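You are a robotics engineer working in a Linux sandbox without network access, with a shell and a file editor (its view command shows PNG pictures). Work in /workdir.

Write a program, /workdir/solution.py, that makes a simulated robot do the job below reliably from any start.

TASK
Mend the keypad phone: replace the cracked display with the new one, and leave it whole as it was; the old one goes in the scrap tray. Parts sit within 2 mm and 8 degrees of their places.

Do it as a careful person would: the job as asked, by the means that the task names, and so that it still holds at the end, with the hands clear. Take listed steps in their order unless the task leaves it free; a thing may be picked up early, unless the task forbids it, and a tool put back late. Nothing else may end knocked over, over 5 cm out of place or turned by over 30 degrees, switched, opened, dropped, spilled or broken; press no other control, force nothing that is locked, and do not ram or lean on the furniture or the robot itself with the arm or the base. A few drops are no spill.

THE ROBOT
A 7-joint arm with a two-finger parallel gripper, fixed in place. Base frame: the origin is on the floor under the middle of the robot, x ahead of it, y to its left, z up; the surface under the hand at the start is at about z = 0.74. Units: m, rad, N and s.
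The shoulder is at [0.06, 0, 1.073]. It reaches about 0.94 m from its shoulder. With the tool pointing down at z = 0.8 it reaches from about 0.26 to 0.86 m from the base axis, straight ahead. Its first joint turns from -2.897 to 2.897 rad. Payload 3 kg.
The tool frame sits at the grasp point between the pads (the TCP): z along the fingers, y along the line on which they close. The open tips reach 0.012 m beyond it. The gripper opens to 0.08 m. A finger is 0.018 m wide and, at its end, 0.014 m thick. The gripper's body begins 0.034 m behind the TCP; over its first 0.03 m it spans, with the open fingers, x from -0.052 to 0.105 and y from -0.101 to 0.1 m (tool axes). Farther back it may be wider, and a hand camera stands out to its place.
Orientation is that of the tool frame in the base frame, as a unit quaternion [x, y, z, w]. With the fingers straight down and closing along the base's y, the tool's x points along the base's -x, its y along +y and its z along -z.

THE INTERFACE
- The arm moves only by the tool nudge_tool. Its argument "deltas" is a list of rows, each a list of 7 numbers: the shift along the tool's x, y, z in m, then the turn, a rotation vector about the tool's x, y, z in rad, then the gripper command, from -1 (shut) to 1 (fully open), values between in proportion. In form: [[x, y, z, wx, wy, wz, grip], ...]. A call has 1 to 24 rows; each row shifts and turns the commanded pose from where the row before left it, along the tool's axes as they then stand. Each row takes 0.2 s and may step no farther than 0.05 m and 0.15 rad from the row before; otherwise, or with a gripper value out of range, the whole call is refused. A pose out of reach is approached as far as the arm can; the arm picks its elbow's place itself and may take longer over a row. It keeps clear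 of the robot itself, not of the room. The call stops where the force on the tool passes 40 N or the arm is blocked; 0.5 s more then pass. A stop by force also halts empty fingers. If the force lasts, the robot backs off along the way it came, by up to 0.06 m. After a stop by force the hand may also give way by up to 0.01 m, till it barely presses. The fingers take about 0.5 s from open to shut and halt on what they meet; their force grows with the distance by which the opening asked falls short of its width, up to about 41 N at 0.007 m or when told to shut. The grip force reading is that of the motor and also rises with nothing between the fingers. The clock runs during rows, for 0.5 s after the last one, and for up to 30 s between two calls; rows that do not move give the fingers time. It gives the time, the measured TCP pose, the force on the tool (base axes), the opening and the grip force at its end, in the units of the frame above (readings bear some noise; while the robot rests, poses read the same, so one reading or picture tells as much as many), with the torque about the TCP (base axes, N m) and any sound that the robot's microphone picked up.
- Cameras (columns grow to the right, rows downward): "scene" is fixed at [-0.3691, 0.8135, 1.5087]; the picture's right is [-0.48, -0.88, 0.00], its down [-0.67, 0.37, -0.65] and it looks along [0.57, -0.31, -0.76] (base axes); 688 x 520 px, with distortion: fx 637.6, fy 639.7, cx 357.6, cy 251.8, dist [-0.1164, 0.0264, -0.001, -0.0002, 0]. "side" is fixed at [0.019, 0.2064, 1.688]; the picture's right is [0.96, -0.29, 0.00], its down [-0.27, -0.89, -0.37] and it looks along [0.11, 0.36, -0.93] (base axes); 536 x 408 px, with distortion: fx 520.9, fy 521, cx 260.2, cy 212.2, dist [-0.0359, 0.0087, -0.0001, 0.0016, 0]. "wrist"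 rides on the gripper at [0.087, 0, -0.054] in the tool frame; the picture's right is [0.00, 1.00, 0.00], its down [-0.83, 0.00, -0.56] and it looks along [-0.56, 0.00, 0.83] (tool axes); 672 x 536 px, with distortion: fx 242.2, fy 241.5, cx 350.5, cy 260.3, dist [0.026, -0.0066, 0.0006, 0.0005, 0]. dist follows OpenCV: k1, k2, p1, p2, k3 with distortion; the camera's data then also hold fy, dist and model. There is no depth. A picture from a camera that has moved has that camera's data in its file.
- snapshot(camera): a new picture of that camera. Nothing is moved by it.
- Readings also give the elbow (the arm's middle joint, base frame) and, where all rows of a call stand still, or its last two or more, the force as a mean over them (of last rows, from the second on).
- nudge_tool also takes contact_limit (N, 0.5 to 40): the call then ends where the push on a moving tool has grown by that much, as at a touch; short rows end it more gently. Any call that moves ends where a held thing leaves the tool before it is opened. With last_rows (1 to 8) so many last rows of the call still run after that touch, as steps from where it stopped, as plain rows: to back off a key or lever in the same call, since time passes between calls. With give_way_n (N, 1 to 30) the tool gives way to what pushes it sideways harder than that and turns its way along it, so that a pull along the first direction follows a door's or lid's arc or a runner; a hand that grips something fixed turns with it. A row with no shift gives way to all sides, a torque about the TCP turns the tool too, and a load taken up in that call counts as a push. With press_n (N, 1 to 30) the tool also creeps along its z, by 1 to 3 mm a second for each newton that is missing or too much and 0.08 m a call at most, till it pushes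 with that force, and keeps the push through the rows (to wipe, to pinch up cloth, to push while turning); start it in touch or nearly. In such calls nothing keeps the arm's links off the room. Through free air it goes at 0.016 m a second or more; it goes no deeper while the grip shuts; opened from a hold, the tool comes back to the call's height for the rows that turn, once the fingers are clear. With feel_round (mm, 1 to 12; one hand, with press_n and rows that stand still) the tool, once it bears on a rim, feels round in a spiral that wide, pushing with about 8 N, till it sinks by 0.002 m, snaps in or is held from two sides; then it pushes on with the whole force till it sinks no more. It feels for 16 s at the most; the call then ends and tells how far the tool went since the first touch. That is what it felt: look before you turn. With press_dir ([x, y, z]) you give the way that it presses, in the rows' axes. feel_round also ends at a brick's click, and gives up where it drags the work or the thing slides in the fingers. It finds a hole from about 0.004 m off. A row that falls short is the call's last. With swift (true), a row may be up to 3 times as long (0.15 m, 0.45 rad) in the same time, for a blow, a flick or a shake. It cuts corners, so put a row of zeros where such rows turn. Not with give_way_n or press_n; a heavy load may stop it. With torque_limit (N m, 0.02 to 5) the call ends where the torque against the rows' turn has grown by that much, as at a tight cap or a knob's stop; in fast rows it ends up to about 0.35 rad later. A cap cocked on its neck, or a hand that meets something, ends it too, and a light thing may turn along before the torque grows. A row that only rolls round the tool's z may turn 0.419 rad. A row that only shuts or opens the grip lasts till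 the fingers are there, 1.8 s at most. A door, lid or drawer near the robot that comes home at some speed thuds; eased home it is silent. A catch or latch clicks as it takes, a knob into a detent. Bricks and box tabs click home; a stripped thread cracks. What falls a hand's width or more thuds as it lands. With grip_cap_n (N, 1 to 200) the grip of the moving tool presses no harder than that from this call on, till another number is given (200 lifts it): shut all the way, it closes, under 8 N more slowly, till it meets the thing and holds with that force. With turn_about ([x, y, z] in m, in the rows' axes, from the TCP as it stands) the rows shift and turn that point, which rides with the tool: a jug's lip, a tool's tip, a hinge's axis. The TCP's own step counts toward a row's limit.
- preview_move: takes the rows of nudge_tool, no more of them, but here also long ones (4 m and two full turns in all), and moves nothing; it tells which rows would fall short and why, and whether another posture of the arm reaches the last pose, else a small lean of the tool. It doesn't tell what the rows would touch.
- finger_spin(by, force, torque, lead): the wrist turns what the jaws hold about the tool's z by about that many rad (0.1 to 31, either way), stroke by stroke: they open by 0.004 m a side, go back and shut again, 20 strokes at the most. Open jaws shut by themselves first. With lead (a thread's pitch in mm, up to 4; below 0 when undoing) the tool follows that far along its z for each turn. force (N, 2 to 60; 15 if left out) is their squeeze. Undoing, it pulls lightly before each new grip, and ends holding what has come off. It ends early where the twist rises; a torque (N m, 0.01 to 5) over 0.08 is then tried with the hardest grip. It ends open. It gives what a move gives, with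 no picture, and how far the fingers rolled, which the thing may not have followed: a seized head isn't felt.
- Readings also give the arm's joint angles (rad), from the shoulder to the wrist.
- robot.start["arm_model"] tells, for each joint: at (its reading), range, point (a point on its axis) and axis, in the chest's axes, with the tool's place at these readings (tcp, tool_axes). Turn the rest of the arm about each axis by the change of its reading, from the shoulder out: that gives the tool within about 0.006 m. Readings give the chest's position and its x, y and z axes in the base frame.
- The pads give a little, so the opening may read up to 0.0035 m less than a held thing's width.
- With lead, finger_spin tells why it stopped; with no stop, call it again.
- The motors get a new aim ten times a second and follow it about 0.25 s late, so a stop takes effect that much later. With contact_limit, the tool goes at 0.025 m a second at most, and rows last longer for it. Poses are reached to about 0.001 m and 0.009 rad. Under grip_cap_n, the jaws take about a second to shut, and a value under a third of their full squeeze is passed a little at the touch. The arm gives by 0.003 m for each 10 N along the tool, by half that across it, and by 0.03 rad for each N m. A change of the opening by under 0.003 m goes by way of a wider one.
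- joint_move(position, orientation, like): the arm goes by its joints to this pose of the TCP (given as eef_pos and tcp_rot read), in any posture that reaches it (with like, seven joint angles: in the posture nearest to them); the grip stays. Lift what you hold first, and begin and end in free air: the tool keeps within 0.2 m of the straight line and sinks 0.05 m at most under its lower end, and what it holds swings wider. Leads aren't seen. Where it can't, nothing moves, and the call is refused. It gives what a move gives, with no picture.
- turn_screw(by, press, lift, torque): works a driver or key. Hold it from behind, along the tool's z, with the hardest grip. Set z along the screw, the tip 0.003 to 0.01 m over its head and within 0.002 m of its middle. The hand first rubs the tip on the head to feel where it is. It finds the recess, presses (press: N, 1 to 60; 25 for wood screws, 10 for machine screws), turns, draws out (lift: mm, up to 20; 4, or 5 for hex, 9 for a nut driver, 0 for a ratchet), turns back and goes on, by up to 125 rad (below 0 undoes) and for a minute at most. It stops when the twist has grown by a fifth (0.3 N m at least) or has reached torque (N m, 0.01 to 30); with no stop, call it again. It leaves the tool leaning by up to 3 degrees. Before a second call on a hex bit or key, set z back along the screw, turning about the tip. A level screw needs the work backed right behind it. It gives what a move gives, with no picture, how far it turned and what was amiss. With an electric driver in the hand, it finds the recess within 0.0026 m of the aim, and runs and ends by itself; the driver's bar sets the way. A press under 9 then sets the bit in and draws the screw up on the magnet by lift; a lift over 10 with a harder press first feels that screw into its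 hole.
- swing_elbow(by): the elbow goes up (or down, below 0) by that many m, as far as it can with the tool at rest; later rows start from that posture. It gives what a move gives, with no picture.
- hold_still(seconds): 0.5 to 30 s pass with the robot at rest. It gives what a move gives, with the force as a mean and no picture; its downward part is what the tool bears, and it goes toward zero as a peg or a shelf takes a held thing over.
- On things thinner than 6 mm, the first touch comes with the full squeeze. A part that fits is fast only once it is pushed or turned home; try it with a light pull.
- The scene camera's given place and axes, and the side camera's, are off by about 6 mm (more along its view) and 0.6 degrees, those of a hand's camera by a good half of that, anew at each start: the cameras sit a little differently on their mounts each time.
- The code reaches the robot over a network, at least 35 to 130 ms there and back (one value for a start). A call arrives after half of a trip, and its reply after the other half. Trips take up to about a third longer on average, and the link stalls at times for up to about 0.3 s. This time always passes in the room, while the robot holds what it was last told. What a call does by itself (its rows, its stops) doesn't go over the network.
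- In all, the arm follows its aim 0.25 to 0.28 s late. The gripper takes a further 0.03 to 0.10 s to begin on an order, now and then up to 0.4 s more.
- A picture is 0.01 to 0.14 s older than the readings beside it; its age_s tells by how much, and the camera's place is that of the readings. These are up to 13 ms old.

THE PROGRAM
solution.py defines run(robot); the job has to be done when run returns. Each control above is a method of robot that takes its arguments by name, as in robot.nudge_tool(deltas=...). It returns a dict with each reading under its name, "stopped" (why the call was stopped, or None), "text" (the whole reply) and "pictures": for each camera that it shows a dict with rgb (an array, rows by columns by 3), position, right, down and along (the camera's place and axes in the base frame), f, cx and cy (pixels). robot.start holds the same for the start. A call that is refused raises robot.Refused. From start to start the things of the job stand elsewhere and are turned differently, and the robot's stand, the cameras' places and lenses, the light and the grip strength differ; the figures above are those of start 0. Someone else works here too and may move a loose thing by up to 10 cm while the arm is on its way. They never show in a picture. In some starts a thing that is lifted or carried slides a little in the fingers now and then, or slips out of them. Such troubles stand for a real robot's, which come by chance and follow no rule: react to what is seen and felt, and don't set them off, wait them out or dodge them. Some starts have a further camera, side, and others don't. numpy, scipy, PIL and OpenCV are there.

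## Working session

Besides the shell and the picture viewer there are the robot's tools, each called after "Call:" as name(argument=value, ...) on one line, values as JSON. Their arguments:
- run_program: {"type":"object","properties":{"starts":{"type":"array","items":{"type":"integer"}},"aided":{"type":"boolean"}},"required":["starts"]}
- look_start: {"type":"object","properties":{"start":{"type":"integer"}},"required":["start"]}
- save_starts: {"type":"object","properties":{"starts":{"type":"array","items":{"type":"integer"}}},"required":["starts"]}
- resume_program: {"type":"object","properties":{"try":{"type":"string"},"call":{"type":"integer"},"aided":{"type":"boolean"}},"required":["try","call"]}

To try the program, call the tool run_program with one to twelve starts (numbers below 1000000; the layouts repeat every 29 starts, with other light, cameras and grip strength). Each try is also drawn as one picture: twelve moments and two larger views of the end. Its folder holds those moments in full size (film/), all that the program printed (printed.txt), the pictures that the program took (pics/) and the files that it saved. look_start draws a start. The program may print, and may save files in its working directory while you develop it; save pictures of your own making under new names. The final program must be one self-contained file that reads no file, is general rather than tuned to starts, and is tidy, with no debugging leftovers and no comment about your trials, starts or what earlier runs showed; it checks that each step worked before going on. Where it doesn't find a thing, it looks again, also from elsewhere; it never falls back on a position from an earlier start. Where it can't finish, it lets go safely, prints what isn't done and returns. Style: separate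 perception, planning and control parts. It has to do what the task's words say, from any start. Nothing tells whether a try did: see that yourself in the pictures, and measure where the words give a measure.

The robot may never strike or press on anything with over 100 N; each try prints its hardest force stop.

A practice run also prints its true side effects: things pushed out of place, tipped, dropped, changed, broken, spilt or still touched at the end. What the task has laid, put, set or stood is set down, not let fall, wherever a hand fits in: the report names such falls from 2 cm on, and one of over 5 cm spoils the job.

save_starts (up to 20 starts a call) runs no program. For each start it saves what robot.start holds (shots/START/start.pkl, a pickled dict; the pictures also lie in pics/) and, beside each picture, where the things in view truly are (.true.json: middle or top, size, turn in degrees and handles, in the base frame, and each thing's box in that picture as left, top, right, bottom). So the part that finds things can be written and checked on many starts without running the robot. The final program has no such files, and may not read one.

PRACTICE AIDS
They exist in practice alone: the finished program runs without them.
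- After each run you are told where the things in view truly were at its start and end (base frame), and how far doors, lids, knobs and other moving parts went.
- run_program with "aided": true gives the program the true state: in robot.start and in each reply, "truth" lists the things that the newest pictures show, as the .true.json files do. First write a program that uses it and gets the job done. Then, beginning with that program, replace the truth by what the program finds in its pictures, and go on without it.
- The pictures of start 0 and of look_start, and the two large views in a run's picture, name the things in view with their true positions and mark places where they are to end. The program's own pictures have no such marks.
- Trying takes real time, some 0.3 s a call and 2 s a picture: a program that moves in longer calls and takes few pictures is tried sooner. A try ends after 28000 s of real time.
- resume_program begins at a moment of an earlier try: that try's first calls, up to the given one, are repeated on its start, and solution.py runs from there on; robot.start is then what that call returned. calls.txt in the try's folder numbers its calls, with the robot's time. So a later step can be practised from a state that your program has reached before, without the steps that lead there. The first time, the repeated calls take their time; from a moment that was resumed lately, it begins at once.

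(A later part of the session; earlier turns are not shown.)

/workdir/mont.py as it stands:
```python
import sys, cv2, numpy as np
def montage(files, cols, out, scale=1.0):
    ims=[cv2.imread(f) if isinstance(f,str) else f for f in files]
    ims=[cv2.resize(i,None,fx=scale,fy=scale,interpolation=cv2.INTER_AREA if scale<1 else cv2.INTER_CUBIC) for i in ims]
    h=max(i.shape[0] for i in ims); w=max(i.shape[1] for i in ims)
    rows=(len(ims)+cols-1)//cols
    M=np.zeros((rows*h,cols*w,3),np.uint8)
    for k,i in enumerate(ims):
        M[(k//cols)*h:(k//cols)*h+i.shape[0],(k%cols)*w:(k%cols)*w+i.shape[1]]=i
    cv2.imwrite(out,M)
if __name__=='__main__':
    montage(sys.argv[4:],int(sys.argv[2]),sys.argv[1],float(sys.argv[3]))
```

View /workdir/v/a.png

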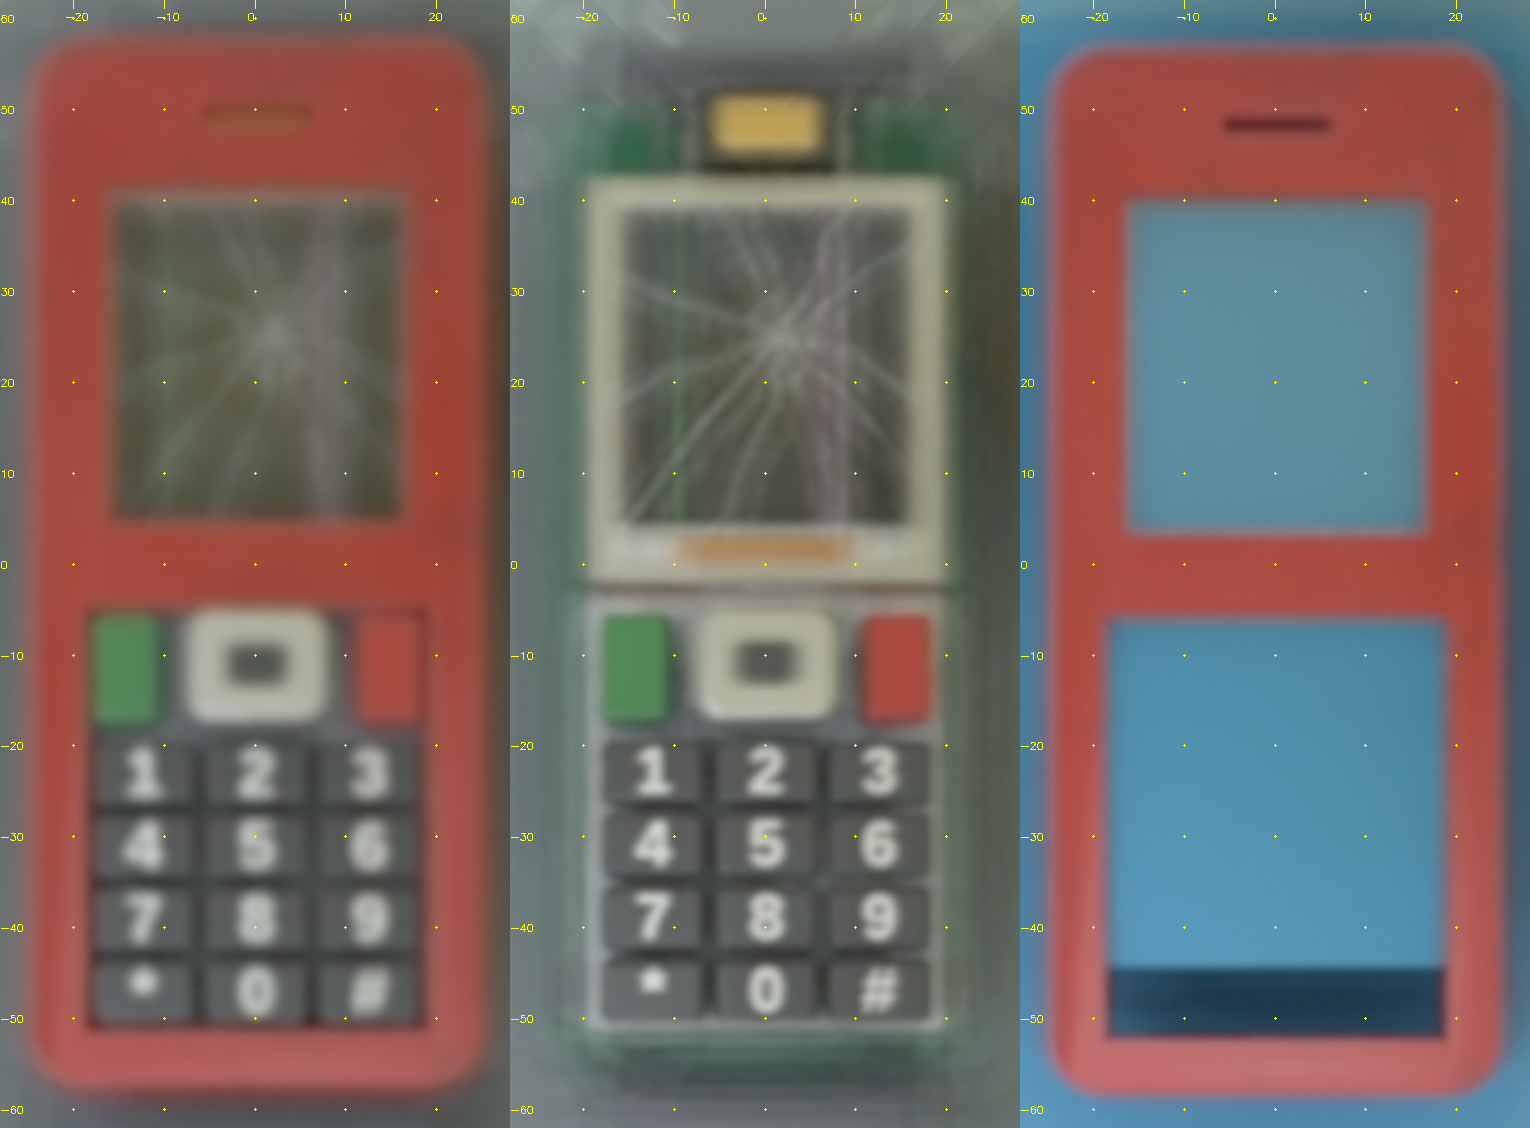

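```bash
mkdir -p /workdir/src; cd /workdir; cat > src/a_geom.py <<'E'
import cv2
import numpy as np
from scipy.ndimage import gaussian_filter1d
from scipy.spatial.transform import Rotation

MM = 1e-3
DEG = np.pi / 180


# ------------------------------------------------------------------ geometry

def pose(shift=(0, 0, 0), turn=(0, 0, 0)):
    """A 4 x 4 transform from a shift and a rotation vector."""
    T = np.eye(4)
    T[:3, :3] = cv2.Rodrigues(np.array(turn, float))[0]
    T[:3, 3] = shift
    return T


def level(x, y, z, yaw):
    return pose((x, y, z), (0, 0, yaw))


def about(point, turn):
    """A rotation about a point."""
    return pose(point, turn) @ pose(-np.asarray(point, float))


def inverse(T):
    return np.linalg.inv(T)


def apply(T, points):
    return np.asarray(points) @ T[:3, :3].T + T[:3, 3]


def turn_of(T):
    return Rotation.from_matrix(T[:3, :3]).as_rotvec()


def yaw_of(T):
    return np.arctan2(T[1, 0] - T[0, 1], T[0, 0] + T[1, 1])


def tilt_of(T):
    return np.arccos(np.clip(T[2, 2], -1, 1))


def wrap(angle):
    return (angle + np.pi) % (2 * np.pi) - np.pi


def blend(A, B, share):
    """The pose that lies this share of the way from A to B."""
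    D = inverse(A) @ B
    return A @ pose(share * D[:3, 3], share * turn_of(D))
E
cat > src/b_models.py <<'E'


# -------------------------------------------------- perception: shape models
# Sizes are in mm. The phone's parts are all drawn in the phone's frame (origin
# on the middle of the board, y towards the display), so a part that sits in
# its place has the phone's pose.

BRIGHT, DARK, ANY = (1, 1, 1), (-1, -1, -1), (0, 0, 0)
RED, GREEN, BLUE = (2, -1, -1), (-1, 2, -1), (-1, 0, 1)
YELLOW, ORANGE = (1, 1, -2), (1, -0.2, -1.6)


def edge_points(xy, outward, top, foot, hue):
    """Rows of x, y, top, foot, outward normal, and the hue that the inside has more of."""
    hue = np.array(hue, float) / max(np.linalg.norm(hue), 1e-9)
    n = len(xy)
    return np.c_[xy * MM, np.full(n, top * MM), np.full(n, foot * MM), outward, np.tile(hue, (n, 1))]


def slab(x0, x1, y0, y1, top, foot, hue, corner=1.0, gap=2.0, sides='NESW', hole=False):
    """The outline of a block (or of a hole), less its corners."""
    rows = []
    xs = np.linspace(x0 + corner, x1 - corner, max(2, round((x1 - x0 - 2 * corner) / gap) + 1))
    ys = np.linspace(y0 + corner, y1 - corner, max(2, round((y1 - y0 - 2 * corner) / gap) + 1))
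    lines = dict(N=(xs, y1, (0, 1)), S=(xs, y0, (0, -1)), E=(x1, ys, (1, 0)), W=(x0, ys, (-1, 0)))
    for side in sides:
        x, y, normal = lines[side]
        xy = np.stack(np.broadcast_arrays(x, y), 1)
        rows.append(edge_points(xy, np.tile(normal, (len(xy), 1)) * (-1 if hole else 1), top, foot, hue))
    return np.vstack(rows)


def disc(x, y, radius, top, foot, hue, count=8):
    angle = np.arange(count) * 2 * np.pi / count
    outward = np.c_[np.cos(angle), np.sin(angle)]
    return edge_points(radius * outward + (x, y), outward, top, foot, hue)


EDGES = dict(
    cover=[
        slab(-25, 25, -58, 58, 7, 0, RED, corner=8, gap=3),
        slab(-16.3, 16.3, 5, 41, 8, 6.5, RED, corner=2, gap=3, hole=True),
        slab(-18.6, 18.6, -51, -5, 8, 6.5, RED, corner=2, gap=3, hole=True)],
    keypad=[
        slab(-18, -11, -17.5, -5.5, 8, 4.5, GREEN, corner=1.5, gap=1.5),
        slab(11, 18, -17.5, -5.5, 8, 4.5, RED, corner=1.5, gap=1.5),
        slab(-18, 18, -50.3, -19.5, 8, 4.5, DARK, corner=2, sides='ESW'),
        slab(-20, 20, -52, -3, 4.5, 0, ANY, corner=2, sides='ESW')],
    rocker=[
        slab(-7.5, 7.5, -17.5, -5.5, 10, 5, BRIGHT, corner=2.5, gap=1.5),
        slab(-3.3, 3.3, -13.8, -9.2, 10, 10, DARK, corner=1, gap=1)],
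    frame=[
        slab(-19.6, 19.6, -1.2, 44.6, 5, 0, ANY, corner=1.5, sides='EW'),
        slab(-19.6, -8, -1.2, 44.6, 5, 0, ANY, corner=1.5, sides='S'),
        slab(8, 19.6, -1.2, 44.6, 5, 0, ANY, corner=1.5, sides='S'),
        slab(-19.6, -11, -1.2, 44.6, 5, 0, ANY, corner=1.5, sides='N'),
        slab(11, 19.6, -1.2, 44.6, 5, 0, ANY, corner=1.5, sides='N'),
        slab(-16.3, 16.3, 1.5, 41.2, 5, 4.3, ANY, corner=1.5, hole=True),
        slab(-7, 7, -5.5, -1.2, 1, 0, ANY, sides='S')],
    speaker=[
        slab(-6, 6, 46, 52, 6, 6, (1.3, 1, 0.2), gap=1)],
    display=[
        slab(-18, 18, 0.4, 42.4, 4.2, 0, ANY, corner=1.5, gap=3),
        slab(-16.2, 16.2, 5.4, 40.9, 4.2, 4.2, DARK, corner=1.5),
        slab(-10, 10, 0.6, 4.2, 4.2, 4.2, ORANGE, gap=1.5)],
    board=[disc(x, y, 2.3, 0.4, 0.4, BRIGHT) for y in (-23, -31, -39, -47) for x in (-12.5, 0, 12.5)]
    + [disc(x, -11.5, 2.1, 0.4, 0.4, BRIGHT) for x in (-14, 0, 14)],
    vise=[disc(x, y, 4, -23, -24, BRIGHT, 12) for x in (-34, 34) for y in (-84, 84)],
    rest=[
        slab(-75, 75, -130, 130, 3, 0, BLUE, corner=4, gap=8)],
)
E
cat > src/c_fit.py <<'E'


# ------------------------------------------------ perception: pictures, fits

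class Picture:
    """A camera's picture. For the hand's camera, `tool` is the tool's pose and `place` rides on it."""

    def __init__(self, shot, tool=None, mount=None, opening=0.0):
        self.rgb = np.asarray(shot['rgb'], np.float32)
        self.focal = np.array([shot['f'], shot.get('fy', shot['f'])])
        self.middle = np.array([shot['cx'], shot['cy']])
        self.dist = np.array(shot.get('dist', np.zeros(5)), float)
        self.tool, self.mount, self.opening = tool, mount, opening
        self.given = camera_pose(shot)

    @property
    def place(self):
        return self.given if self.tool is None else self.tool @ self.mount.pose

    def project(self, points, place=None):
        place = self.place if place is None else place
        q = (points - place[:3, 3]) @ place[:3, :3]
        depth = np.maximum(q[..., 2], 1e-4)
        x, y = q[..., 0] / depth, q[..., 1] / depth
        r2 = np.minimum(x * x + y * y, 3.5)
        k1, k2, p1, p2, k3 = self.dist
        k = 1 + r2 * (k1 + r2 * (k2 + r2 * k3))
        u = x * k + 2 * p1 * x * y + p2 * (r2 + 2 * x * x)
        v = y * k + p1 * (r2 + 2 * y * y) + 2 * p2 * x * y
        return np.stack([u, v], -1) * self.focal + self.middle

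    def sees(self, points, margin=4):
        """Which points are in the picture and not behind the gripper."""
        uv = self.project(points)
        size = np.array(self.rgb.shape[1::-1])
        seen = np.all((uv > margin) & (uv < size - 1 - margin), -1)
        if self.tool is None:
            return seen
        eye = self.mount.pose[:3, 3]
        ray = apply(inverse(self.tool), points) - eye
        seen &= -ray[..., 0] < BODY_SLOPE * ray[..., 2]
        ray[..., 1] = np.abs(ray[..., 1])
        ray[np.abs(ray) < 1e-9] = 1e-9
        for low, high in FINGER_BOXES:
            offset = np.array([0, self.opening / 2, 0]) - eye * (1, 0, 1)
            a, b = (low + offset) / ray, (high + offset) / ray
            enter, leave = np.minimum(a, b).max(-1), np.maximum(a, b).min(-1)
            seen &= ~((enter < leave) & (enter < 1))
        return seen

    def sample(self, uv):
        uv = uv.astype(np.float32)
        return cv2.remap(self.rgb, uv[..., 0], uv[..., 1], cv2.INTER_LINEAR)


BODY_SLOPE = np.tan(70 * DEG)
FINGER_BOXES = np.array([[(-10, -0.5, -12), (10, 15, 12.5)], [(-13, 2, -45), (13, 60, -3)]]) * MM


def camera_pose(shot):
    T = np.eye(4)
    T[:3, :3] = Rotation.from_matrix(np.array([shot['right'], shot['down'], shot['along']]).T).as_matrix()
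    T[:3, 3] = shot['position']
    return T


class Mount:
    """The place of the hand's camera on the tool."""

    def __init__(self, start):
        tool = pose(start['eef_pos'], Rotation.from_quat(start['tcp_rot']).as_rotvec())
        self.given = inverse(tool) @ camera_pose(start['pictures']['wrist'])
        self.pose = self.given.copy()

    def tool_of(self, shot, position):
        """The tool's pose, with the fine orientation that comes with a picture."""
        T = camera_pose(shot) @ inverse(self.given)
        T[:3, 3] = position
        return T


class Body:
    """An edge model at a pose. `slack` is how far the pose may be off: three shifts, three turns."""

    def __init__(self, edges, T, slack):
        self.edges, self.pose, self.slack = edges, T.copy(), np.array(slack, float)
        self.centre = np.r_[(edges[:, :2].min(0) + edges[:, :2].max(0)) / 2, edges[:, 2].mean()]
        self.match = 0.0
        self.seen = 0.0

    def moved(self, step):
        return self.pose @ pose(step[:3]) @ about(self.centre, step[3:])

    def outline(self, picture, T=None):
        """The visible outline points (own frame), their pixels, outward normals there, and row numbers."""
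        T = self.pose if T is None else T
        e = self.edges
        eye = apply(inverse(T), picture.place[:3, 3])
        facing = np.sum((eye[:2] - e[:, :2]) * e[:, 4:6], 1) > 0
        points = np.c_[e[:, :2], np.where(facing, e[:, 3], e[:, 2])]
        rows = np.flatnonzero(picture.sees(apply(T, points)))
        points = points[rows]
        along = np.c_[-e[rows, 5], e[rows, 4], np.zeros(len(rows))]
        uv = picture.project(apply(T, points))
        tangent = picture.project(apply(T, points + 0.2 * MM * along)) - uv
        tangent /= np.maximum(np.linalg.norm(tangent, axis=1, keepdims=True), 1e-9)
        return points, uv, np.c_[-tangent[:, 1], tangent[:, 0]], rows


def contrast(change, hue):
    """How well an outward change of colour fits an edge whose inside has more of this hue."""
    known = np.any(hue != 0, -1)
    return np.where(known, -np.sum(change * hue, -1), 0.7 * np.linalg.norm(change, axis=-1))


def find_edges(picture, uv, normal, hue, reach):
    """Along each normal, the offset (px) and strength of the best edge within reach."""
    step = 0.5
    s = np.arange(-reach - 2.5, reach + 2.6, step)
    line = uv[:, None] + s[None, :, None] * normal[:, None]
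    tangent = np.c_[normal[:, 1], -normal[:, 0]][:, None]
    profile = sum(picture.sample(line + k * tangent) for k in (-0.8, 0, 0.8)) / 3
    change = gaussian_filter1d(profile, 1.2, axis=1, order=1) / step
    score = contrast(change, hue[:, None])
    inner = score[:, 1:-1]
    peak = (inner >= score[:, :-2]) & (inner > score[:, 2:]) & (np.abs(s[1:-1]) <= reach)
    liking = np.where(peak, np.sqrt(np.maximum(inner, 0)), 0) * np.exp(-0.5 * (s[1:-1] / reach) ** 2)
    i, k = np.arange(len(uv)), liking.argmax(1) + 1
    a, b, c = score[i, k - 1], score[i, k], score[i, k + 1]
    offset = s[k] + step * 0.5 * (c - a) / np.maximum(2 * b - a - c, 1e-6)
    return np.clip(offset, -reach, reach), np.where(liking.max(1) > 0, b, 0)


def fit(bodies, pictures, reaches=(4, 3, 2, 2), mount_slack=None):
    """Moves the bodies (and, with mount_slack, the camera's mount) till their edges meet the pictures'."""
    mount = pictures[0].mount
    slack = np.concatenate([b.slack for b in bodies] + [np.zeros(6) if mount_slack is None else mount_slack])
    free = np.flatnonzero(slack > 0)
    total = np.zeros(len(slack))
    for reach in reaches:
        marks = []
        for picture in pictures:
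            for index, body in enumerate(bodies):
                points, uv, normal, rows = body.outline(picture)
                if len(rows):
                    offset, strength = find_edges(picture, uv, normal, body.edges[rows, 6:], reach)
                    weight = np.clip((strength - 2.0) / 6.0, 0, 1)
                    marks.append((picture, index, points, uv + offset[:, None] * normal, normal, weight))
        if not marks:
            return

        def misses(x):
            poses = [b.moved(x[6 * i:6 * i + 6]) for i, b in enumerate(bodies)]
            eye = pose(x[-6:-3], x[-3:])
            return np.concatenate([
                np.sum((p.project(apply(poses[i], points), p.place @ eye) - found) * normal, 1)
                for p, i, points, found, normal, _ in marks])

        x = np.zeros(len(slack))
        first = misses(x)
        J = np.stack([(misses(np.eye(len(x))[k] * 1e-5) - first) / 1e-5 for k in free], 1)
        trust = np.concatenate([m[5] for m in marks])
        prior = 1 / slack[free] ** 2
        for scale in np.geomspace(reach, max(0.35, reach / 6), 6):
            w = trust / (1 + ((first + J @ x[free]) / scale) ** 2) ** 2 / EDGE_NOISE ** 2
            x[free] = -np.linalg.solve(J.T @ (J * w[:, None]) + np.diag(prior), J.T @ (w * first) + prior * total[free])
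        total += x
        for i, body in enumerate(bodies):
            body.pose = body.moved(x[6 * i:6 * i + 6])
        if mount_slack is not None:
            mount.pose = mount.pose @ pose(x[-6:-3], x[-3:])
    good = (np.abs(first + J @ x[free]) < 0.8) & (trust > 0.15)
    owner = np.concatenate([np.full(len(m[2]), m[1]) for m in marks])
    for i, body in enumerate(bodies):
        count = np.sum(owner == i)
        body.match = good[owner == i].sum() / max(count, 1)
        body.seen = count / len(body.edges) / len(pictures)


EDGE_NOISE = 1.0
E
cat > dv.py <<'E'
import glob,pickle,sys
for f in sorted(glob.glob('/workdir/src/[a-d]_*.py')): exec(compile(open(f).read(),f,'exec'))
from mont import montage
np.set_printoptions(suppress=True,linewidth=200,precision=2)
def load(run,*tags,mount=None):
    L=pickle.load(open(glob.glob(f'/workdir/runs/{run}_*')[0]+'/log.pkl','rb'))
    return [Picture(l['pic'],mount.tool_of(l['pic'],l['state']['eef_pos']),mount,l['state']['opening']) for l in L if any(l['tag'].startswith(t) for t in tags)]
def model(n): return np.vstack(EDGES[n])
def show(T): return np.r_[T[:3,3]*1000,turn_of(T)/DEG]
def draw(pic,bodies,scale=4,pad=15,size=None):
    U=[b.outline(pic) for b in bodies]; uv=np.vstack([u[1] for u in U])
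    if not len(uv): return np.zeros((10,10,3),np.uint8)
    lo=np.maximum(uv.min(0)-pad,0).astype(int); hi=(uv.max(0)+pad).astype(int)
    im=pic.rgb[lo[1]:hi[1],lo[0]:hi[0],::-1].astype(np.uint8)
    if size: scale=size/max(im.shape[:2])
    im=cv2.resize(im,None,fx=scale,fy=scale,interpolation=cv2.INTER_CUBIC)
    for b,(pts,uv,n,rows) in zip(bodies,U):
        if not len(rows): continue
        o,s=find_edges(pic,uv,n,b.edges[rows,6:],2)
        for p,oo,ss in zip(uv,o,s):
            q=((p-lo+0.5)*scale-0.5)*16
            cv2.circle(im,(int(q[0]),int(q[1])),20,(0,255,0) if abs(oo)<0.8 and ss>2.9 else (255,0,255),-1,cv2.LINE_AA,4)
    return im
def tune(name,sets,reach=2.5):
    """per side: suggested offset / top / foot corrections; sets: list of (pose,pictures)"""
    for si,E in enumerate(EDGES[name]):
        b=Body(E,np.eye(4),np.zeros(6)); rec=[]
        for T,pics in sets:
            b.pose=T
            for p in pics:
                pts,uv,n,rows=b.outline(p)
                if not len(rows): continue
                o,s=find_edges(p,uv,n,E[rows,6:],reach)
                out=np.c_[E[rows,4:6],np.zeros(len(rows))]
                jd=np.sum((p.project(apply(T,pts+out*MM))-uv)*n,1); jz=np.sum((p.project(apply(T,pts+[0,0,MM]))-uv)*n,1)
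                front=(pts[:,2]!=E[rows,2])
                rec.append(np.c_[E[rows,4:6],o,s,jd,jz,front])
        rec=np.vstack(rec)
        sides=dict(N=(0,1),S=(0,-1),E=(1,0),W=(-1,0)) if np.all(np.abs(E[:,4]*E[:,5])<1e-9) else dict(O=None)
        for k,nv in sides.items():
            r=rec if nv is None else rec[(rec[:,0]==nv[0])&(rec[:,1]==nv[1])]
            if not len(r): continue
            A=np.c_[r[:,4],r[:,5]*(1-r[:,6]),r[:,5]*r[:,6]]; x=np.zeros(3); w0=np.clip((r[:,3]-2)/6,0,1)
            for sc in (2,1,.6,.4,.4,.4):
                w=w0/(1+((r[:,2]-A@x)/sc)**2)**2; x=np.linalg.solve(A.T@(A*w[:,None])+np.eye(3)*1,A.T@(w*r[:,2]))
            e=np.abs(r[:,2]-A@x); f=r[:,6]>0; g=(e<.5)&(w0>.15)
            print(name,si,k,'d,top,foot',x,'n back/front',(~f).sum(),f.sum(),'inl %.2f %.2f'%(g[~f].sum()/max(1,(~f).sum()),g[f].sum()/max(1,f.sum())),'str %.0f %.0f'%(np.median(r[~f,3]) if (~f).any() else 0,np.median(r[f,3]) if f.any() else 0))
E
python - <<'E'
from dv import *
import time
st=pickle.load(open('shots/0/start.pkl','rb'))
m=Mount(st); print(show(m.given))
he=np.load('runs/008_start0/he.npy')
pics=load('011','bare',mount=m)
print([ (p.tool@m.given)[:3,3]*1000-p.given[:3,3]*1000 for p in pics])
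m.pose=m.given@pose(he[:3],he[3:])
b=Body(model('board'),level(0.12,0.5993,0.7704,0),[.005]*3+[0,0,.05])
t=time.time(); fit([b],pics); print(time.time()-t,show(b.pose),b.match,b.seen)
v=Body(np.vstack([model('board'),model('vise')]),b.pose,[.005]*3+[0,0,.05])
fit([v],pics,mount_slack=[.005]*3+[.01]*3); print(show(v.pose),v.match,show(inverse(m.given)@m.pose),he*1000)
montage([draw(p,[v],size=600) for p in pics[:6]],3,'v/a.png')
E
```

```text
[ 86.3    0.5  -53.5  -26.74 -26.92  87.15]
[array([-0.25, -0.24, -0.08]), array([-0.58, -0.83, -0.33]), array([-0.56, -1.01,  0.07]), array([-0.3 , -0.33, -0.08]), array([-0.24, -0.34, -0.14]), array([-0.1 ,  0.  ,  0.28]), array([ 0.18, -0.01,  0.11]), array([ 0.04, -0.03,  0.36])]
0.08412861824035645 [119.95 599.73 770.34   0.     0.    -0.17] 0.7322916666666667 1.0
[120.22 599.29 769.71   0.     0.    -0.05] 0.8202416918429003 [ 0.1   1.05 -5.92  0.44 -0.19 -0.29] [ 0.6   0.43 -5.82 -0.65 -3.54 -5.5 ]
```

```bash
cd /workdir; python ba2.py runs/008_start0 2>&1 | cut -c1-200 | grep -v '^ \['; python - <<'E'
import json,glob,collections
S=collections.defaultdict(set)
for f in glob.glob('/workdir/shots/*/pics/*.true.json'):
    for t in json.load(open(f))['things']: S[t['name']].add((tuple(t['size']),tuple(t.get('foot_top_z',()))))
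for k,v in S.items(): print(k,list(v)[:4],len(v))
import pickle,numpy as np
for i in range(29):
    s=pickle.load(open(f'/workdir/shots/{i}/start.pkl','rb')); w=s['pictures']['wrist']
    from scipy.spatial.transform import Rotation as R
    Rt=R.from_quat(s['tcp_rot']).as_matrix()
    print(i,np.round(Rt.T@(np.array(w['position'])-s['eef_pos'])*1000,1),np.round(Rt.T@w['along'],3),w['rgb'].shape,w['f'],w['cx'],w['cy'],w['dist'][:2],s['eef_pos'])
E
```

```text
cam-eef: in cam axes [-0.0001 -0.0416 -0.0929] base [-0.      0.0007  0.    ] rms [0.11   0.152  0.1946]
rel rot [[-0.0007 -0.8275 -0.5615]
cam [ 0.5957  0.4275 -5.8157 -0.6455 -3.5435 -5.4987] median px 0.2984777335189399
per view [[-0.08 -0.06 -0.01 -0.04  0.01  0.06 -0.09  0.04 -0.01 -0.03 -0.01  0.03  0.09 -0.03 -0.03  0.09  0.08  0.06 -0.04  0.    0.05  0.08  0.11  0.11 -0.04 -0.06  0.08  0.08 -0.2   0.06 -0.08  0.
   0.01]
   0.01]]
eef [ 0.5871  0.538  -5.958  -0.5343 -3.4123 -5.5134] median px 0.2998221417014581
eefR [ 0.7358  0.5732 -5.8961 -0.8977 -4.0564 -5.5298] median px 0.31660645396704934
cam+baserot [ 0.6316  0.4643 -5.7877 -0.4188 -3.7176 -5.4423  0.7606  0.3583  0.1372] median px 0.2934597723529885
cam+scale [   0.1274    0.0909   -1.2375   -0.6236   -3.5456   -5.4854 -785.8702 -785.7743 -785.7625] median px 0.2937015009076409
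new display [((0.036, 0.042, 0.004), (0.753, 0.757))] 1
keypad [((0.04, 0.049, 0.008), (0.77, 0.778))] 1
menu rocker [((0.015, 0.012, 0.005), (0.775, 0.78))] 1
display frame [((0.039, 0.06, 0.005), (0.77, 0.775))] 1
front cover [((0.05, 0.116, 0.008), (0.77, 0.778))] 1
cracked display [((0.036, 0.042, 0.004), (0.77, 0.774))] 1
scrap [((0.104, 0.094), ())] 1
work rest [((0.15, 0.26, 0.02), (0.74, 0.759))] 1
thumb nut [((0.027, 0.027, 0.014), (0.745, 0.759))] 1
nylon washer [((0.02, 0.02, 0.004), (0.753, 0.757))] 1
fittings board [((0.15, 0.27, 0.013), (0.74, 0.753))] 1
corner block [((0.029, 0.029, 0.017), (0.745, 0.762))] 1
pressure plate [((0.212, 0.094, 0.032), (0.74, 0.772))] 1
display rest [((0.07, 0.08, 0.013), (0.74, 0.753))] 1
scrap tray [((0.11, 0.1, 0.022), (0.74, 0.762))] 1
keypad phone leaflet [((0.42, 0.193, 0.265), (0.74, 1.005))] 1
0 [ 86.3   0.5 -53.5] [-0.563 -0.002  0.826] (536, 672, 3) 242.2 350.5 260.3 [ 0.026  -0.0066] [-0.1232, 0.4693, 1.0291]
1 [ 86.   -1.  -53.4] [-0.562  0.001  0.827] (536, 672, 3) 242.2 350.5 260.3 [ 0.026  -0.0066] [0.3986, -0.0596, 1.0186]
2 [ 85.8  -0.2 -53.5] [-0.562 -0.     0.827] (536, 672, 3) 242.2 350.5 260.3 [ 0.026  -0.0066] [0.225, 0.3887, 1.0857]
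3 [ 86.9  -0.8 -53.9] [-0.562 -0.001  0.827] (536, 672, 3) 242.2 350.5 260.3 [ 0.026  -0.0066] [0.3514, 0.3354, 1.0727]
4 [ 86.9  -0.3 -53.5] [-0.563  0.001  0.827] (536, 672, 3) 242.2 350.5 260.3 [ 0.026  -0.0066] [0.482, -0.0062, 1.0643]
5 [ 86.8  -0.5 -53.5] [-0.562  0.     0.827] (536, 672, 3) 242.2 350.5 260.3 [ 0.026  -0.0066] [0.3674, 0.3937, 1.0302]
6 [ 86.5   0.6 -53.7] [-0.562 -0.001  0.827] (536, 672, 3) 242.2 350.5 260.3 [ 0.026  -0.0066] [0.4735, 0.1058, 1.0116]
7 [ 87.2  -0.7 -53.6] [-0.563  0.     0.826] (536, 672, 3) 242.2 350.5 260.3 [ 0.026  -0.0066] [0.2554, 0.4875, 1.0252]
8 [ 87.4   0.1 -53.4] [-0.564  0.     0.826] (536, 672, 3) 242.2 350.5 260.3 [ 0.026  -0.0066] [0.494, -0.0053, 1.0095]
9 [ 86.3  -1.  -53.5] [-0.562  0.     0.827] (536, 672, 3) 242.2 350.5 260.3 [ 0.026  -0.0066] [0.495, 0.0573, 1.068]
10 [ 85.7  -0.3 -53.6] [-0.564 -0.003  0.826] (536, 672, 3) 242.2 350.5 260.3 [ 0.026  -0.0066] [0.3919, 0.3231, 1.0479]
11 [ 86.5   0.8 -53.5] [-0.562 -0.     0.828] (536, 672, 3) 242.2 350.5 260.3 [ 0.026  -0.0066] [0.4011, 0.1704, 1.0793]
12 [ 86.4   0.9 -53.8] [-0.562 -0.001  0.827] (536, 672, 3) 242.2 350.5 260.3 [ 0.026  -0.0066] [0.3571, 0.4312, 1.0421]
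13 [ 86.5   1.  -53.5] [-0.562 -0.001  0.827] (536, 672, 3) 242.2 350.5 260.3 [ 0.026  -0.0066] [0.1525, 0.4005, 1.0555]
14 [ 86.4   0.7 -53.5] [-0.562  0.001  0.827] (536, 672, 3) 242.2 350.5 260.3 [ 0.026  -0.0066] [0.3457, 0.3119, 1.0986]
15 [ 86.    0.1 -53.5] [-0.562  0.     0.827] (536, 672, 3) 242.2 350.5 260.3 [ 0.026  -0.0066] [0.4708, 0.2492, 1.0276]
16 [ 87.1  -0.3 -53. ] [-0.561 -0.001  0.828] (536, 672, 3) 242.2 350.5 260.3 [ 0.026  -0.0066] [-0.0532, 0.4069, 1.0064]
17 [ 87.2  -0.2 -53.4] [-0.562 -0.001  0.827] (536, 672, 3) 242.2 350.5 260.3 [ 0.026  -0.0066] [0.3979, 0.2774, 1.0532]
18 [ 87.    0.4 -53.5] [-0.563 -0.001  0.827] (536, 672, 3) 242.2 350.5 260.3 [ 0.026  -0.0066] [0.3731, 0.3101, 1.0391]
19 [ 87.   -0.8 -53.3] [-0.561  0.001  0.828] (536, 672, 3) 242.2 350.5 260.3 [ 0.026  -0.0066] [-0.0303, 0.4174, 1.1027]
20 [ 85.8  -0.1 -53.7] [-0.562 -0.     0.827] (536, 672, 3) 242.2 350.5 260.3 [ 0.026  -0.0066] [0.3904, 0.0378, 1.0697]
21 [ 86.7  -1.1 -53.7] [-0.563  0.     0.826] (536, 672, 3) 242.2 350.5 260.3 [ 0.026  -0.0066] [0.4282, 0.1572, 1.087]
22 [ 86.5   0.4 -53.8] [-0.562 -0.     0.827] (536, 672, 3) 242.2 350.5 260.3 [ 0.026  -0.0066] [0.4924, 0.0881, 1.0632]
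23 [ 87.1   0.9 -53.6] [-0.563 -0.001  0.827] (536, 672, 3) 242.2 350.5 260.3 [ 0.026  -0.0066] [0.1197, 0.3911, 1.0861]
24 [ 85.7  -0.3 -53.5] [-0.563  0.     0.826] (536, 672, 3) 242.2 350.5 260.3 [ 0.026  -0.0066] [0.3964, 0.2798, 1.0707]
25 [ 87.4   0.4 -53.5] [-0.561  0.     0.828] (536, 672, 3) 242.2 350.5 260.3 [ 0.026  -0.0066] [0.2981, 0.3713, 1.0012]
26 [ 86.4  -0.5 -53.4] [-0.563  0.     0.827] (536, 672, 3) 242.2 350.5 260.3 [ 0.026  -0.0066] [0.1719, 0.4239, 1.0492]
27 [ 86.6   0.7 -53.8] [-0.561 -0.     0.828] (536, 672, 3) 242.2 350.5 260.3 [ 0.026  -0.0066] [0.2482, 0.3642, 1.0015]
28 [ 86.1  -0.6 -53.5] [-0.564 -0.001  0.826] (536, 672, 3) 242.2 350.5 260.3 [ 0.026  -0.0066] [0.3538, 0.3321, 1.0399]
```

```bash
cd /workdir; python - <<'E'
from dv import *
for run in ('013','011','008'):
    L=pickle.load(open(glob.glob(f'/workdir/runs/{run}_*')[0]+'/log.pkl','rb'))
    for l in L[:24]:
        C=camera_pose(l['pic']); b=np.array(l['state']['eef_pos'])+C[:3,:3]@[-0.0001,-0.0416,-0.0929]-C[:3,3]
        print(run,l['tag'][:14].ljust(14),l['state']['time_s'],np.array(l['state']['eef_pos'])*1000,b*1000,l['pic']['age_s'])
E
```

```text
013                21.6 [  0.1 639.6 818.7] [ 0.05 -0.77 -0.05] 0.098
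013                50.8 [-75.4 675.5 818.8] [-0.28 -0.41 -0.26] 0.092
013                70.8 [-76.5 600.8 819.7] [ 0.42 -0.91 -0.21] 0.083
013                113.6 [197.4 464.5 821.1] [-0.03 -0.63 -0.13] 0.068
013 home           126.6 [120.5 620.6 783.7] [ 0.   -0.52 -0.02] 0.094
013 display in     129.5 [120.3 620.1 819.3] [ 0.22 -0.61 -0.24] 0.084
013                149.3 [-76.4 598.7 818.2] [ 0.27 -0.53 -0.3 ] 0.096
013 home           164.7 [120.4 621.7 785.5] [ 0.15 -0.79  0.11] 0.07
013 frame in       168.8 [118.3 621.8 817.7] [-0.07 -0.63 -0.14] 0.078
013                180.6 [-73.3 674.8 818.8] [-0.06 -0.92  0.06] 0.083
013 home           203.6 [120.  571.2 784.3] [-0.03 -0.7  -0.15] 0.092
013 keypad in      206.5 [119.  571.4 820.5] [ 0.06 -0.53 -0.04] 0.072
013                223.9 [  1.2 637.4 821.7] [-0.22 -0.84 -0.05] 0.076
013 home           246.1 [120.2 599.5 783.5] [ 0.14 -0.67 -0.08] 0.092
013 cover in       249.7 [119.9 598.4 819.9] [-0.01 -0.39  0.15] 0.076
011 old gripped    277.4 [120.4 619.5 783.7] [ 0.1  -0.66  0.01] 0.089
011 old held       282.9 [119.5 619.6 817.3] [ 0.11 -0.66  0.12] 0.085
011 old down       287.7 [237.7 641.1 758. ] [ 0.07 -0.85  0.15] 0.071
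011 old released   290.1 [237.6 641.1 757.9] [ 0.1  -0.84  0.06] 0.073
011 bare           295.1 [119.9 635.5 821.1] [ 0.11 -0.62 -0.2 ] 0.068
011 bare           297.8 [106.4 631.8 822.4] [-0.07 -0.84 -0.46] 0.091
011 bare           300.4 [102.  623.3 823. ] [-0.17 -0.68 -0.06] 0.072
011 bare           302.8 [ 96.  641.8 816.4] [ 0.23 -0.35 -0.09] 0.087
011 bare           305.5 [118.8 658.8 813.4] [ 0.11 -0.73 -0.07] 0.067
011 bare           308.2 [140.6 642.6 815.8] [-0.13 -0.53  0.27] 0.09
011 bare           310.7 [135.1 623.2 823.9] [-0.16 -0.39 -0.01] 0.081
011 bare           313.2 [130.3 632.9 823.9] [ 0.02 -0.55  0.23] 0.096
011 new            318.9 [193.8 483.3 822.7] [ 0.2  -0.78  0.05] 0.075
011 new            321.7 [182.7 479.8 824.3] [ 0.07 -0.72  0.23] 0.068
011 new            324.2 [177.8 469.4 824.6] [ 0.12 -0.49 -0.16] 0.083
011 new            326.7 [172.1 490.4 816.7] [ 0.1  -0.6   0.17] 0.087
011 new            329.4 [194.6 507.1 814.6] [ 0.02 -0.49 -0.11] 0.087
011 new            332.1 [217.9 488.6 816.7] [ 0.15 -0.67  0.19] 0.091
011 new            334.5 [211.9 469.1 823.2] [ 0.24 -0.66 -0.18] 0.095
011 new            337.0 [206.9 480.1 823.9] [-0.37 -0.72 -0.16] 0.066
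011 new gripped    347.4 [197.1 467.5 767. ] [-0.18 -0.64 -0.1 ] 0.081
011 new held       350.9 [195.9 468.5 820.2] [-0.13 -0.73 -0.19] 0.083
011 new above      363.3 [119.7 621.  788.7] [ 0.11 -0.48  0.12] 0.071
011 new pressed    374.1 [118.  622.4 783.9] [-0.14 -0.8  -0.16] 0.072
008 [0.12 0.59 0.7 5.0 [121.1 581.6 857.2] [ 0.23 -0.64  0.21] 0.068
008 [0.12 0.59 0.7 6.9 [120.7 598.6 902.4] [ 0.01 -0.69  0.13] 0.094
008 [0.12 0.59 0.7 9.4 [126.1 584.6 858.3] [ 0.09 -0.84  0.14] 0.075
008 [0.12 0.59 0.7 11.3 [114.8 597.9 903.5] [ 0.04 -0.45  0.08] 0.092
008 [0.12 0.59 0.7 13.8 [127.7 588.7 857. ] [ 0.05 -0.69 -0.06] 0.089
008 [0.12 0.59 0.7 15.7 [110.8 591.2 904.1] [-0.13 -0.81  0.22] 0.096
008 [0.12 0.59 0.7 20.4 [115.1 582.9 856.6] [ 0.06 -0.57  0.28] 0.092
008 [0.12 0.59 0.7 22.3 [128.7 597.1 903.3] [ 0.03 -0.54  0.12] 0.085
008 [0.12 0.59 0.7 24.8 [111.6 588.7 857.6] [ 0.01 -0.8  -0.17] 0.08
008 [0.12 0.59 0.7 26.6 [130.9 591.9 901.7] [-0.07 -0.69 -0.41] 0.073
008 [0.12 0.59 0.7 30.1 [119.9 628.5 847.3] [-0.1  -0.76 -0.33] 0.084
008 [0.12 0.59 0.7 32.4 [ 86.8 563.  875.9] [-0.18 -0.63 -0.07] 0.065
008 [0.12 0.59 0.7 34.7 [154.3 565.7 875.8] [ 0.01 -0.63 -0.14] 0.08
008 [-0.035  0.63  37.0 [-35.1 609.2 858.4] [ 0.08 -0.61 -0.05] 0.072
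008 [-0.035  0.63  38.9 [-33.3 634.5 907.3] [-0.08 -1.18  0.1 ] 0.089
008 [-0.035  0.63  41.7 [-20.7 616.7 859.1] [-0.04 -0.48  0.02] 0.085
008 [-0.035  0.63  43.5 [-38.7 633.1 906.6] [-0.06 -0.88 -0.07] 0.082
008 [-0.035  0.63  46.0 [-15.7 626.2 858.5] [-0.   -0.59 -0.13] 0.073
008 [-0.035  0.63  47.9 [-38.1 630.3 907.7] [ 0.25 -0.61  0.03] 0.079
008 [-0.035  0.63  52.8 [-48.6 616.7 859.3] [-0.09 -0.81 -0.21] 0.085
008 [-0.035  0.63  54.7 [-29.8 634.3 908.5] [ 0.13 -0.46 -0.31] 0.071
008 [-0.035  0.63  57.1 [-53.3 626.9 858.8] [ 0.19 -0.49 -0.49] 0.086
008 [-0.035  0.63  59.0 [-31.  630.4 908.4] [ 0.03 -0.42  0.02] 0.069
008 [-0.035  0.53  62.7 [-35.3 516.9 852.1] [-0.1  -0.71  0.24] 0.066
```

```bash
cd /workdir; cat >> dv.py <<'E'
def mount0():
    m=Mount(pickle.load(open('/workdir/shots/0/start.pkl','rb')))
    m.pose=m.given@pose((0,0,0),np.array([-0.5343,-3.4123,-5.5134])*1e-3)
    m.pose[:3,3]=m.given[:3,:3]@(np.array([-0.1,-41.6,-92.9])+[0.587,0.538,-5.958])*1e-3
    return m
E
python - <<'E'
from dv import *
m=mount0(); print(show(m.pose))
bare=load('011','bare',mount=m); nof=load('010','no frame',mount=m); nok=load('010','no keypad',mount=m)
opn=load('009','open',mount=m); clo=load('008','[0.12',mount=m)
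b=Body(model('board'),level(0.12,0.5993,0.7704,0),[.005]*3+[0,0,.05])
for P in (bare,nof,nok,bare+nof+nok):
    fit([b],P); print(show(b.pose),b.match,b.seen)
T=b.pose
EDGES['board']=[EDGES['board'][i] for i in (0,5,10,12,13)]
tune('board',[(T,bare+nof+nok)])
tune('vise',[(T,bare+nof+nok+opn+clo)])
tune('display',[(T,nof)])
tune('frame',[(T,nok)])
tune('speaker',[(T,nok+opn)])
tune('keypad',[(T,opn)])
tune('rocker',[(T,opn+clo)])
tune('cover',[(T,clo)])
E
```

```text
[ 89.58   0.74 -58.6  -26.53 -27.15  86.89]
[120.16 599.4  769.84   0.     0.    -0.07] 0.984375 1.0
[120.17 599.3  769.76   0.     0.    -0.05] 0.9708333333333333 1.0
[120.18 599.36 769.94   0.     0.    -0.06] 0.9854166666666667 1.0
[120.17 599.35 769.84   0.     0.    -0.05] 0.9763888888888889 1.0
board 0 O d,top,foot [-0.04 -0.03  0.  ] n back/front 192 0 inl 0.90 0.00 str 80 0
board 1 O d,top,foot [-0.04  0.01  0.  ] n back/front 192 0 inl 0.90 0.00 str 69 0
board 2 O d,top,foot [-0.07 -0.01  0.  ] n back/front 192 0 inl 0.86 0.00 str 84 0
board 3 O d,top,foot [-0.13 -0.01  0.  ] n back/front 192 0 inl 0.89 0.00 str 71 0
board 4 O d,top,foot [-0.13 -0.03  0.  ] n back/front 192 0 inl 0.92 0.00 str 65 0
vise 0 O d,top,foot [-0.08 -0.24  0.78] n back/front 306 288 inl 0.09 0.19 str 59 77
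vise 1 O d,top,foot [-0.34  0.83  1.31] n back/front 326 310 inl 0.34 0.45 str 42 56
vise 2 O d,top,foot [ 0.11 -0.26  0.85] n back/front 302 286 inl 0.10 0.22 str 39 57
vise 3 O d,top,foot [-0.4   1.17  1.15] n back/front 327 309 inl 0.43 0.38 str 41 43
display 0 N d,top,foot [0.22 0.45 0.  ] n back/front 96 0 inl 0.84 0.00 str 59 0
display 0 S d,top,foot [-0.07  0.15  0.77] n back/front 36 60 inl 0.92 0.73 str 56 43
display 0 E d,top,foot [0.07 0.41 0.19] n back/front 70 42 inl 1.00 0.67 str 62 43
display 0 W d,top,foot [0.03 0.11 0.7 ] n back/front 70 42 inl 1.00 0.67 str 60 51
display 1 N d,top,foot [0.09 0.13 0.  ] n back/front 128 0 inl 0.86 0.00 str 77 0
display 1 S d,top,foot [-0.07  0.23  0.  ] n back/front 128 0 inl 0.82 0.00 str 86 0
display 1 E d,top,foot [ 0.2  -0.05  0.  ] n back/front 136 0 inl 1.00 0.00 str 80 0
display 1 W d,top,foot [ 0.03 -0.    0.  ] n back/front 136 0 inl 1.00 0.00 str 91 0
display 2 N d,top,foot [-0.09  0.31  0.  ] n back/front 104 0 inl 0.87 0.00 str 33 0
display 2 S d,top,foot [-0.56 -0.1   0.  ] n back/front 104 0 inl 0.80 0.00 str 19 0
display 2 E d,top,foot [-0.03  0.06  0.  ] n back/front 16 0 inl 1.00 0.00 str 29 0
display 2 W d,top,foot [-0.21  0.11  0.  ] n back/front 16 0 inl 1.00 0.00 str 32 0
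frame 0 E d,top,foot [0.26 0.76 0.11] n back/front 110 66 inl 0.98 0.33 str 46 42
frame 0 W d,top,foot [0.25 0.49 0.29] n back/front 110 66 inl 0.83 0.09 str 45 41
frame 1 S d,top,foot [-0.48  0.   -0.  ] n back/front 0 40 inl 0.00 0.53 str 0 42
frame 2 S d,top,foot [-0.54  0.   -0.05] n back/front 0 40 inl 0.00 0.42 str 0 43
frame 3 N d,top,foot [0.08 0.2  0.  ] n back/front 32 0 inl 1.00 0.00 str 46 0
frame 4 N d,top,foot [0.12 0.22 0.  ] n back/front 32 0 inl 1.00 0.00 str 46 0
frame 5 N d,top,foot [0.1  0.02 0.  ] n back/front 128 0 inl 0.76 0.00 str 22 0
frame 5 S d,top,foot [-0.21  0.    0.69] n back/front 0 128 inl 0.00 0.77 str 0 37
frame 5 E d,top,foot [0.1  0.14 1.46] n back/front 57 95 inl 1.00 0.88 str 43 42
frame 5 W d,top,foot [-0.05  0.12  0.94] n back/front 57 95 inl 0.95 0.75 str 41 34
frame 6 S d,top,foot [-0.46  0.01  0.47] n back/front 14 42 inl 1.00 0.67 str 34 34
speaker 0 N d,top,foot [0.13 0.75 0.  ] n back/front 251 0 inl 0.90 0.00 str 49 0
speaker 0 S d,top,foot [-0.83  0.41  0.  ] n back/front 264 0 inl 0.92 0.00 str 55 0
speaker 0 E d,top,foot [-0.29  0.73  0.  ] n back/front 115 0 inl 0.90 0.00 str 49 0
speaker 0 W d,top,foot [-0.37  0.59  0.  ] n back/front 117 0 inl 0.91 0.00 str 50 0
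keypad 0 N d,top,foot [-0.39  0.64  0.16] n back/front 44 20 inl 0.84 0.40 str 10 7
keypad 0 S d,top,foot [-0.21  0.59  0.13] n back/front 28 36 inl 0.75 0.19 str 9 7
keypad 0 E d,top,foot [-0.09  0.58  0.32] n back/front 42 70 inl 0.93 0.31 str 11 7
keypad 0 W d,top,foot [-0.29  0.61  1.41] n back/front 70 42 inl 0.74 1.00 str 9 10
keypad 1 N d,top,foot [-0.27  0.1   0.34] n back/front 44 20 inl 0.89 0.45 str 19 19
keypad 1 S d,top,foot [-0.25  0.66  0.16] n back/front 28 36 inl 0.71 0.31 str 20 17
keypad 1 E d,top,foot [-0.1   0.53  1.38] n back/front 70 42 inl 0.93 0.69 str 25 15
keypad 1 W d,top,foot [-0.04  0.93  0.31] n back/front 42 70 inl 0.81 0.37 str 18 20
keypad 2 S d,top,foot [-0.14  0.63  0.89] n back/front 221 51 inl 0.31 0.84 str 14 47
keypad 2 E d,top,foot [-0.14  0.29  0.92] n back/front 140 84 inl 0.71 0.75 str 36 25
keypad 2 W d,top,foot [-0.21  0.61  0.82] n back/front 140 84 inl 0.61 0.86 str 42 59
keypad 3 S d,top,foot [-0.46  1.34  0.76] n back/front 247 57 inl 0.52 0.89 str 27 31
keypad 3 E d,top,foot [0.04 1.06 0.84] n back/front 230 138 inl 0.79 0.67 str 32 21
keypad 3 W d,top,foot [0.01 0.47 0.38] n back/front 230 138 inl 0.50 0.88 str 32 34
rocker 0 N d,top,foot [-0.41  0.39  0.46] n back/front 192 40 inl 0.76 0.28 str 49 78
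rocker 0 S d,top,foot [-0.09  0.33  0.4 ] n back/front 64 168 inl 0.91 0.28 str 88 53
rocker 0 E d,top,foot [-0.24  0.45  0.31] n back/front 108 66 inl 0.90 0.44 str 55 39
rocker 0 W d,top,foot [-0.17  0.15 -0.81] n back/front 108 66 inl 0.87 0.03 str 71 32
rocker 1 N d,top,foot [-0.03  0.12  0.  ] n back/front 174 0 inl 0.96 0.00 str 58 0
rocker 1 S d,top,foot [0.06 0.2  0.  ] n back/front 174 0 inl 0.97 0.00 str 59 0
rocker 1 E d,top,foot [0.05 0.07 0.  ] n back/front 116 0 inl 0.94 0.00 str 56 0
rocker 1 W d,top,foot [-0.07  0.03  0.  ] n back/front 116 0 inl 0.92 0.00 str 59 0
cover 0 N d,top,foot [0.41 0.57 0.  ] n back/front 156 0 inl 1.00 0.00 str 19 0
cover 0 S d,top,foot [-0.14  0.33  1.89] n back/front 84 72 inl 1.00 0.58 str 21 18
cover 0 E d,top,foot [0.13 0.52 1.31] n back/front 272 170 inl 1.00 0.92 str 20 15
cover 0 W d,top,foot [-0.08  0.28  2.2 ] n back/front 272 170 inl 1.00 0.84 str 24 18
cover 1 N d,top,foot [-0.38  0.18  0.  ] n back/front 143 0 inl 0.99 0.00 str 19 0
cover 1 S d,top,foot [-0.55  0.    1.  ] n back/front 0 143 inl 0.00 0.99 str 0 18
cover 1 E d,top,foot [0.02 0.08 1.13] n back/front 60 96 inl 1.00 0.99 str 19 17
cover 1 W d,top,foot [-0.18  0.14  1.03] n back/front 60 96 inl 0.97 1.00 str 18 17
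cover 2 N d,top,foot [-0.11  0.33  0.97] n back/front 72 84 inl 0.96 0.89 str 21 19
cover 2 S d,top,foot [-0.32  0.    1.14] n back/front 0 156 inl 0.00 0.63 str 0 19
cover 2 E d,top,foot [0.07 0.22 1.48] n back/front 75 120 inl 1.00 1.00 str 20 22
cover 2 W d,top,foot [-0.22  0.39  1.3 ] n back/front 75 120 inl 0.71 0.74 str 15 18
```

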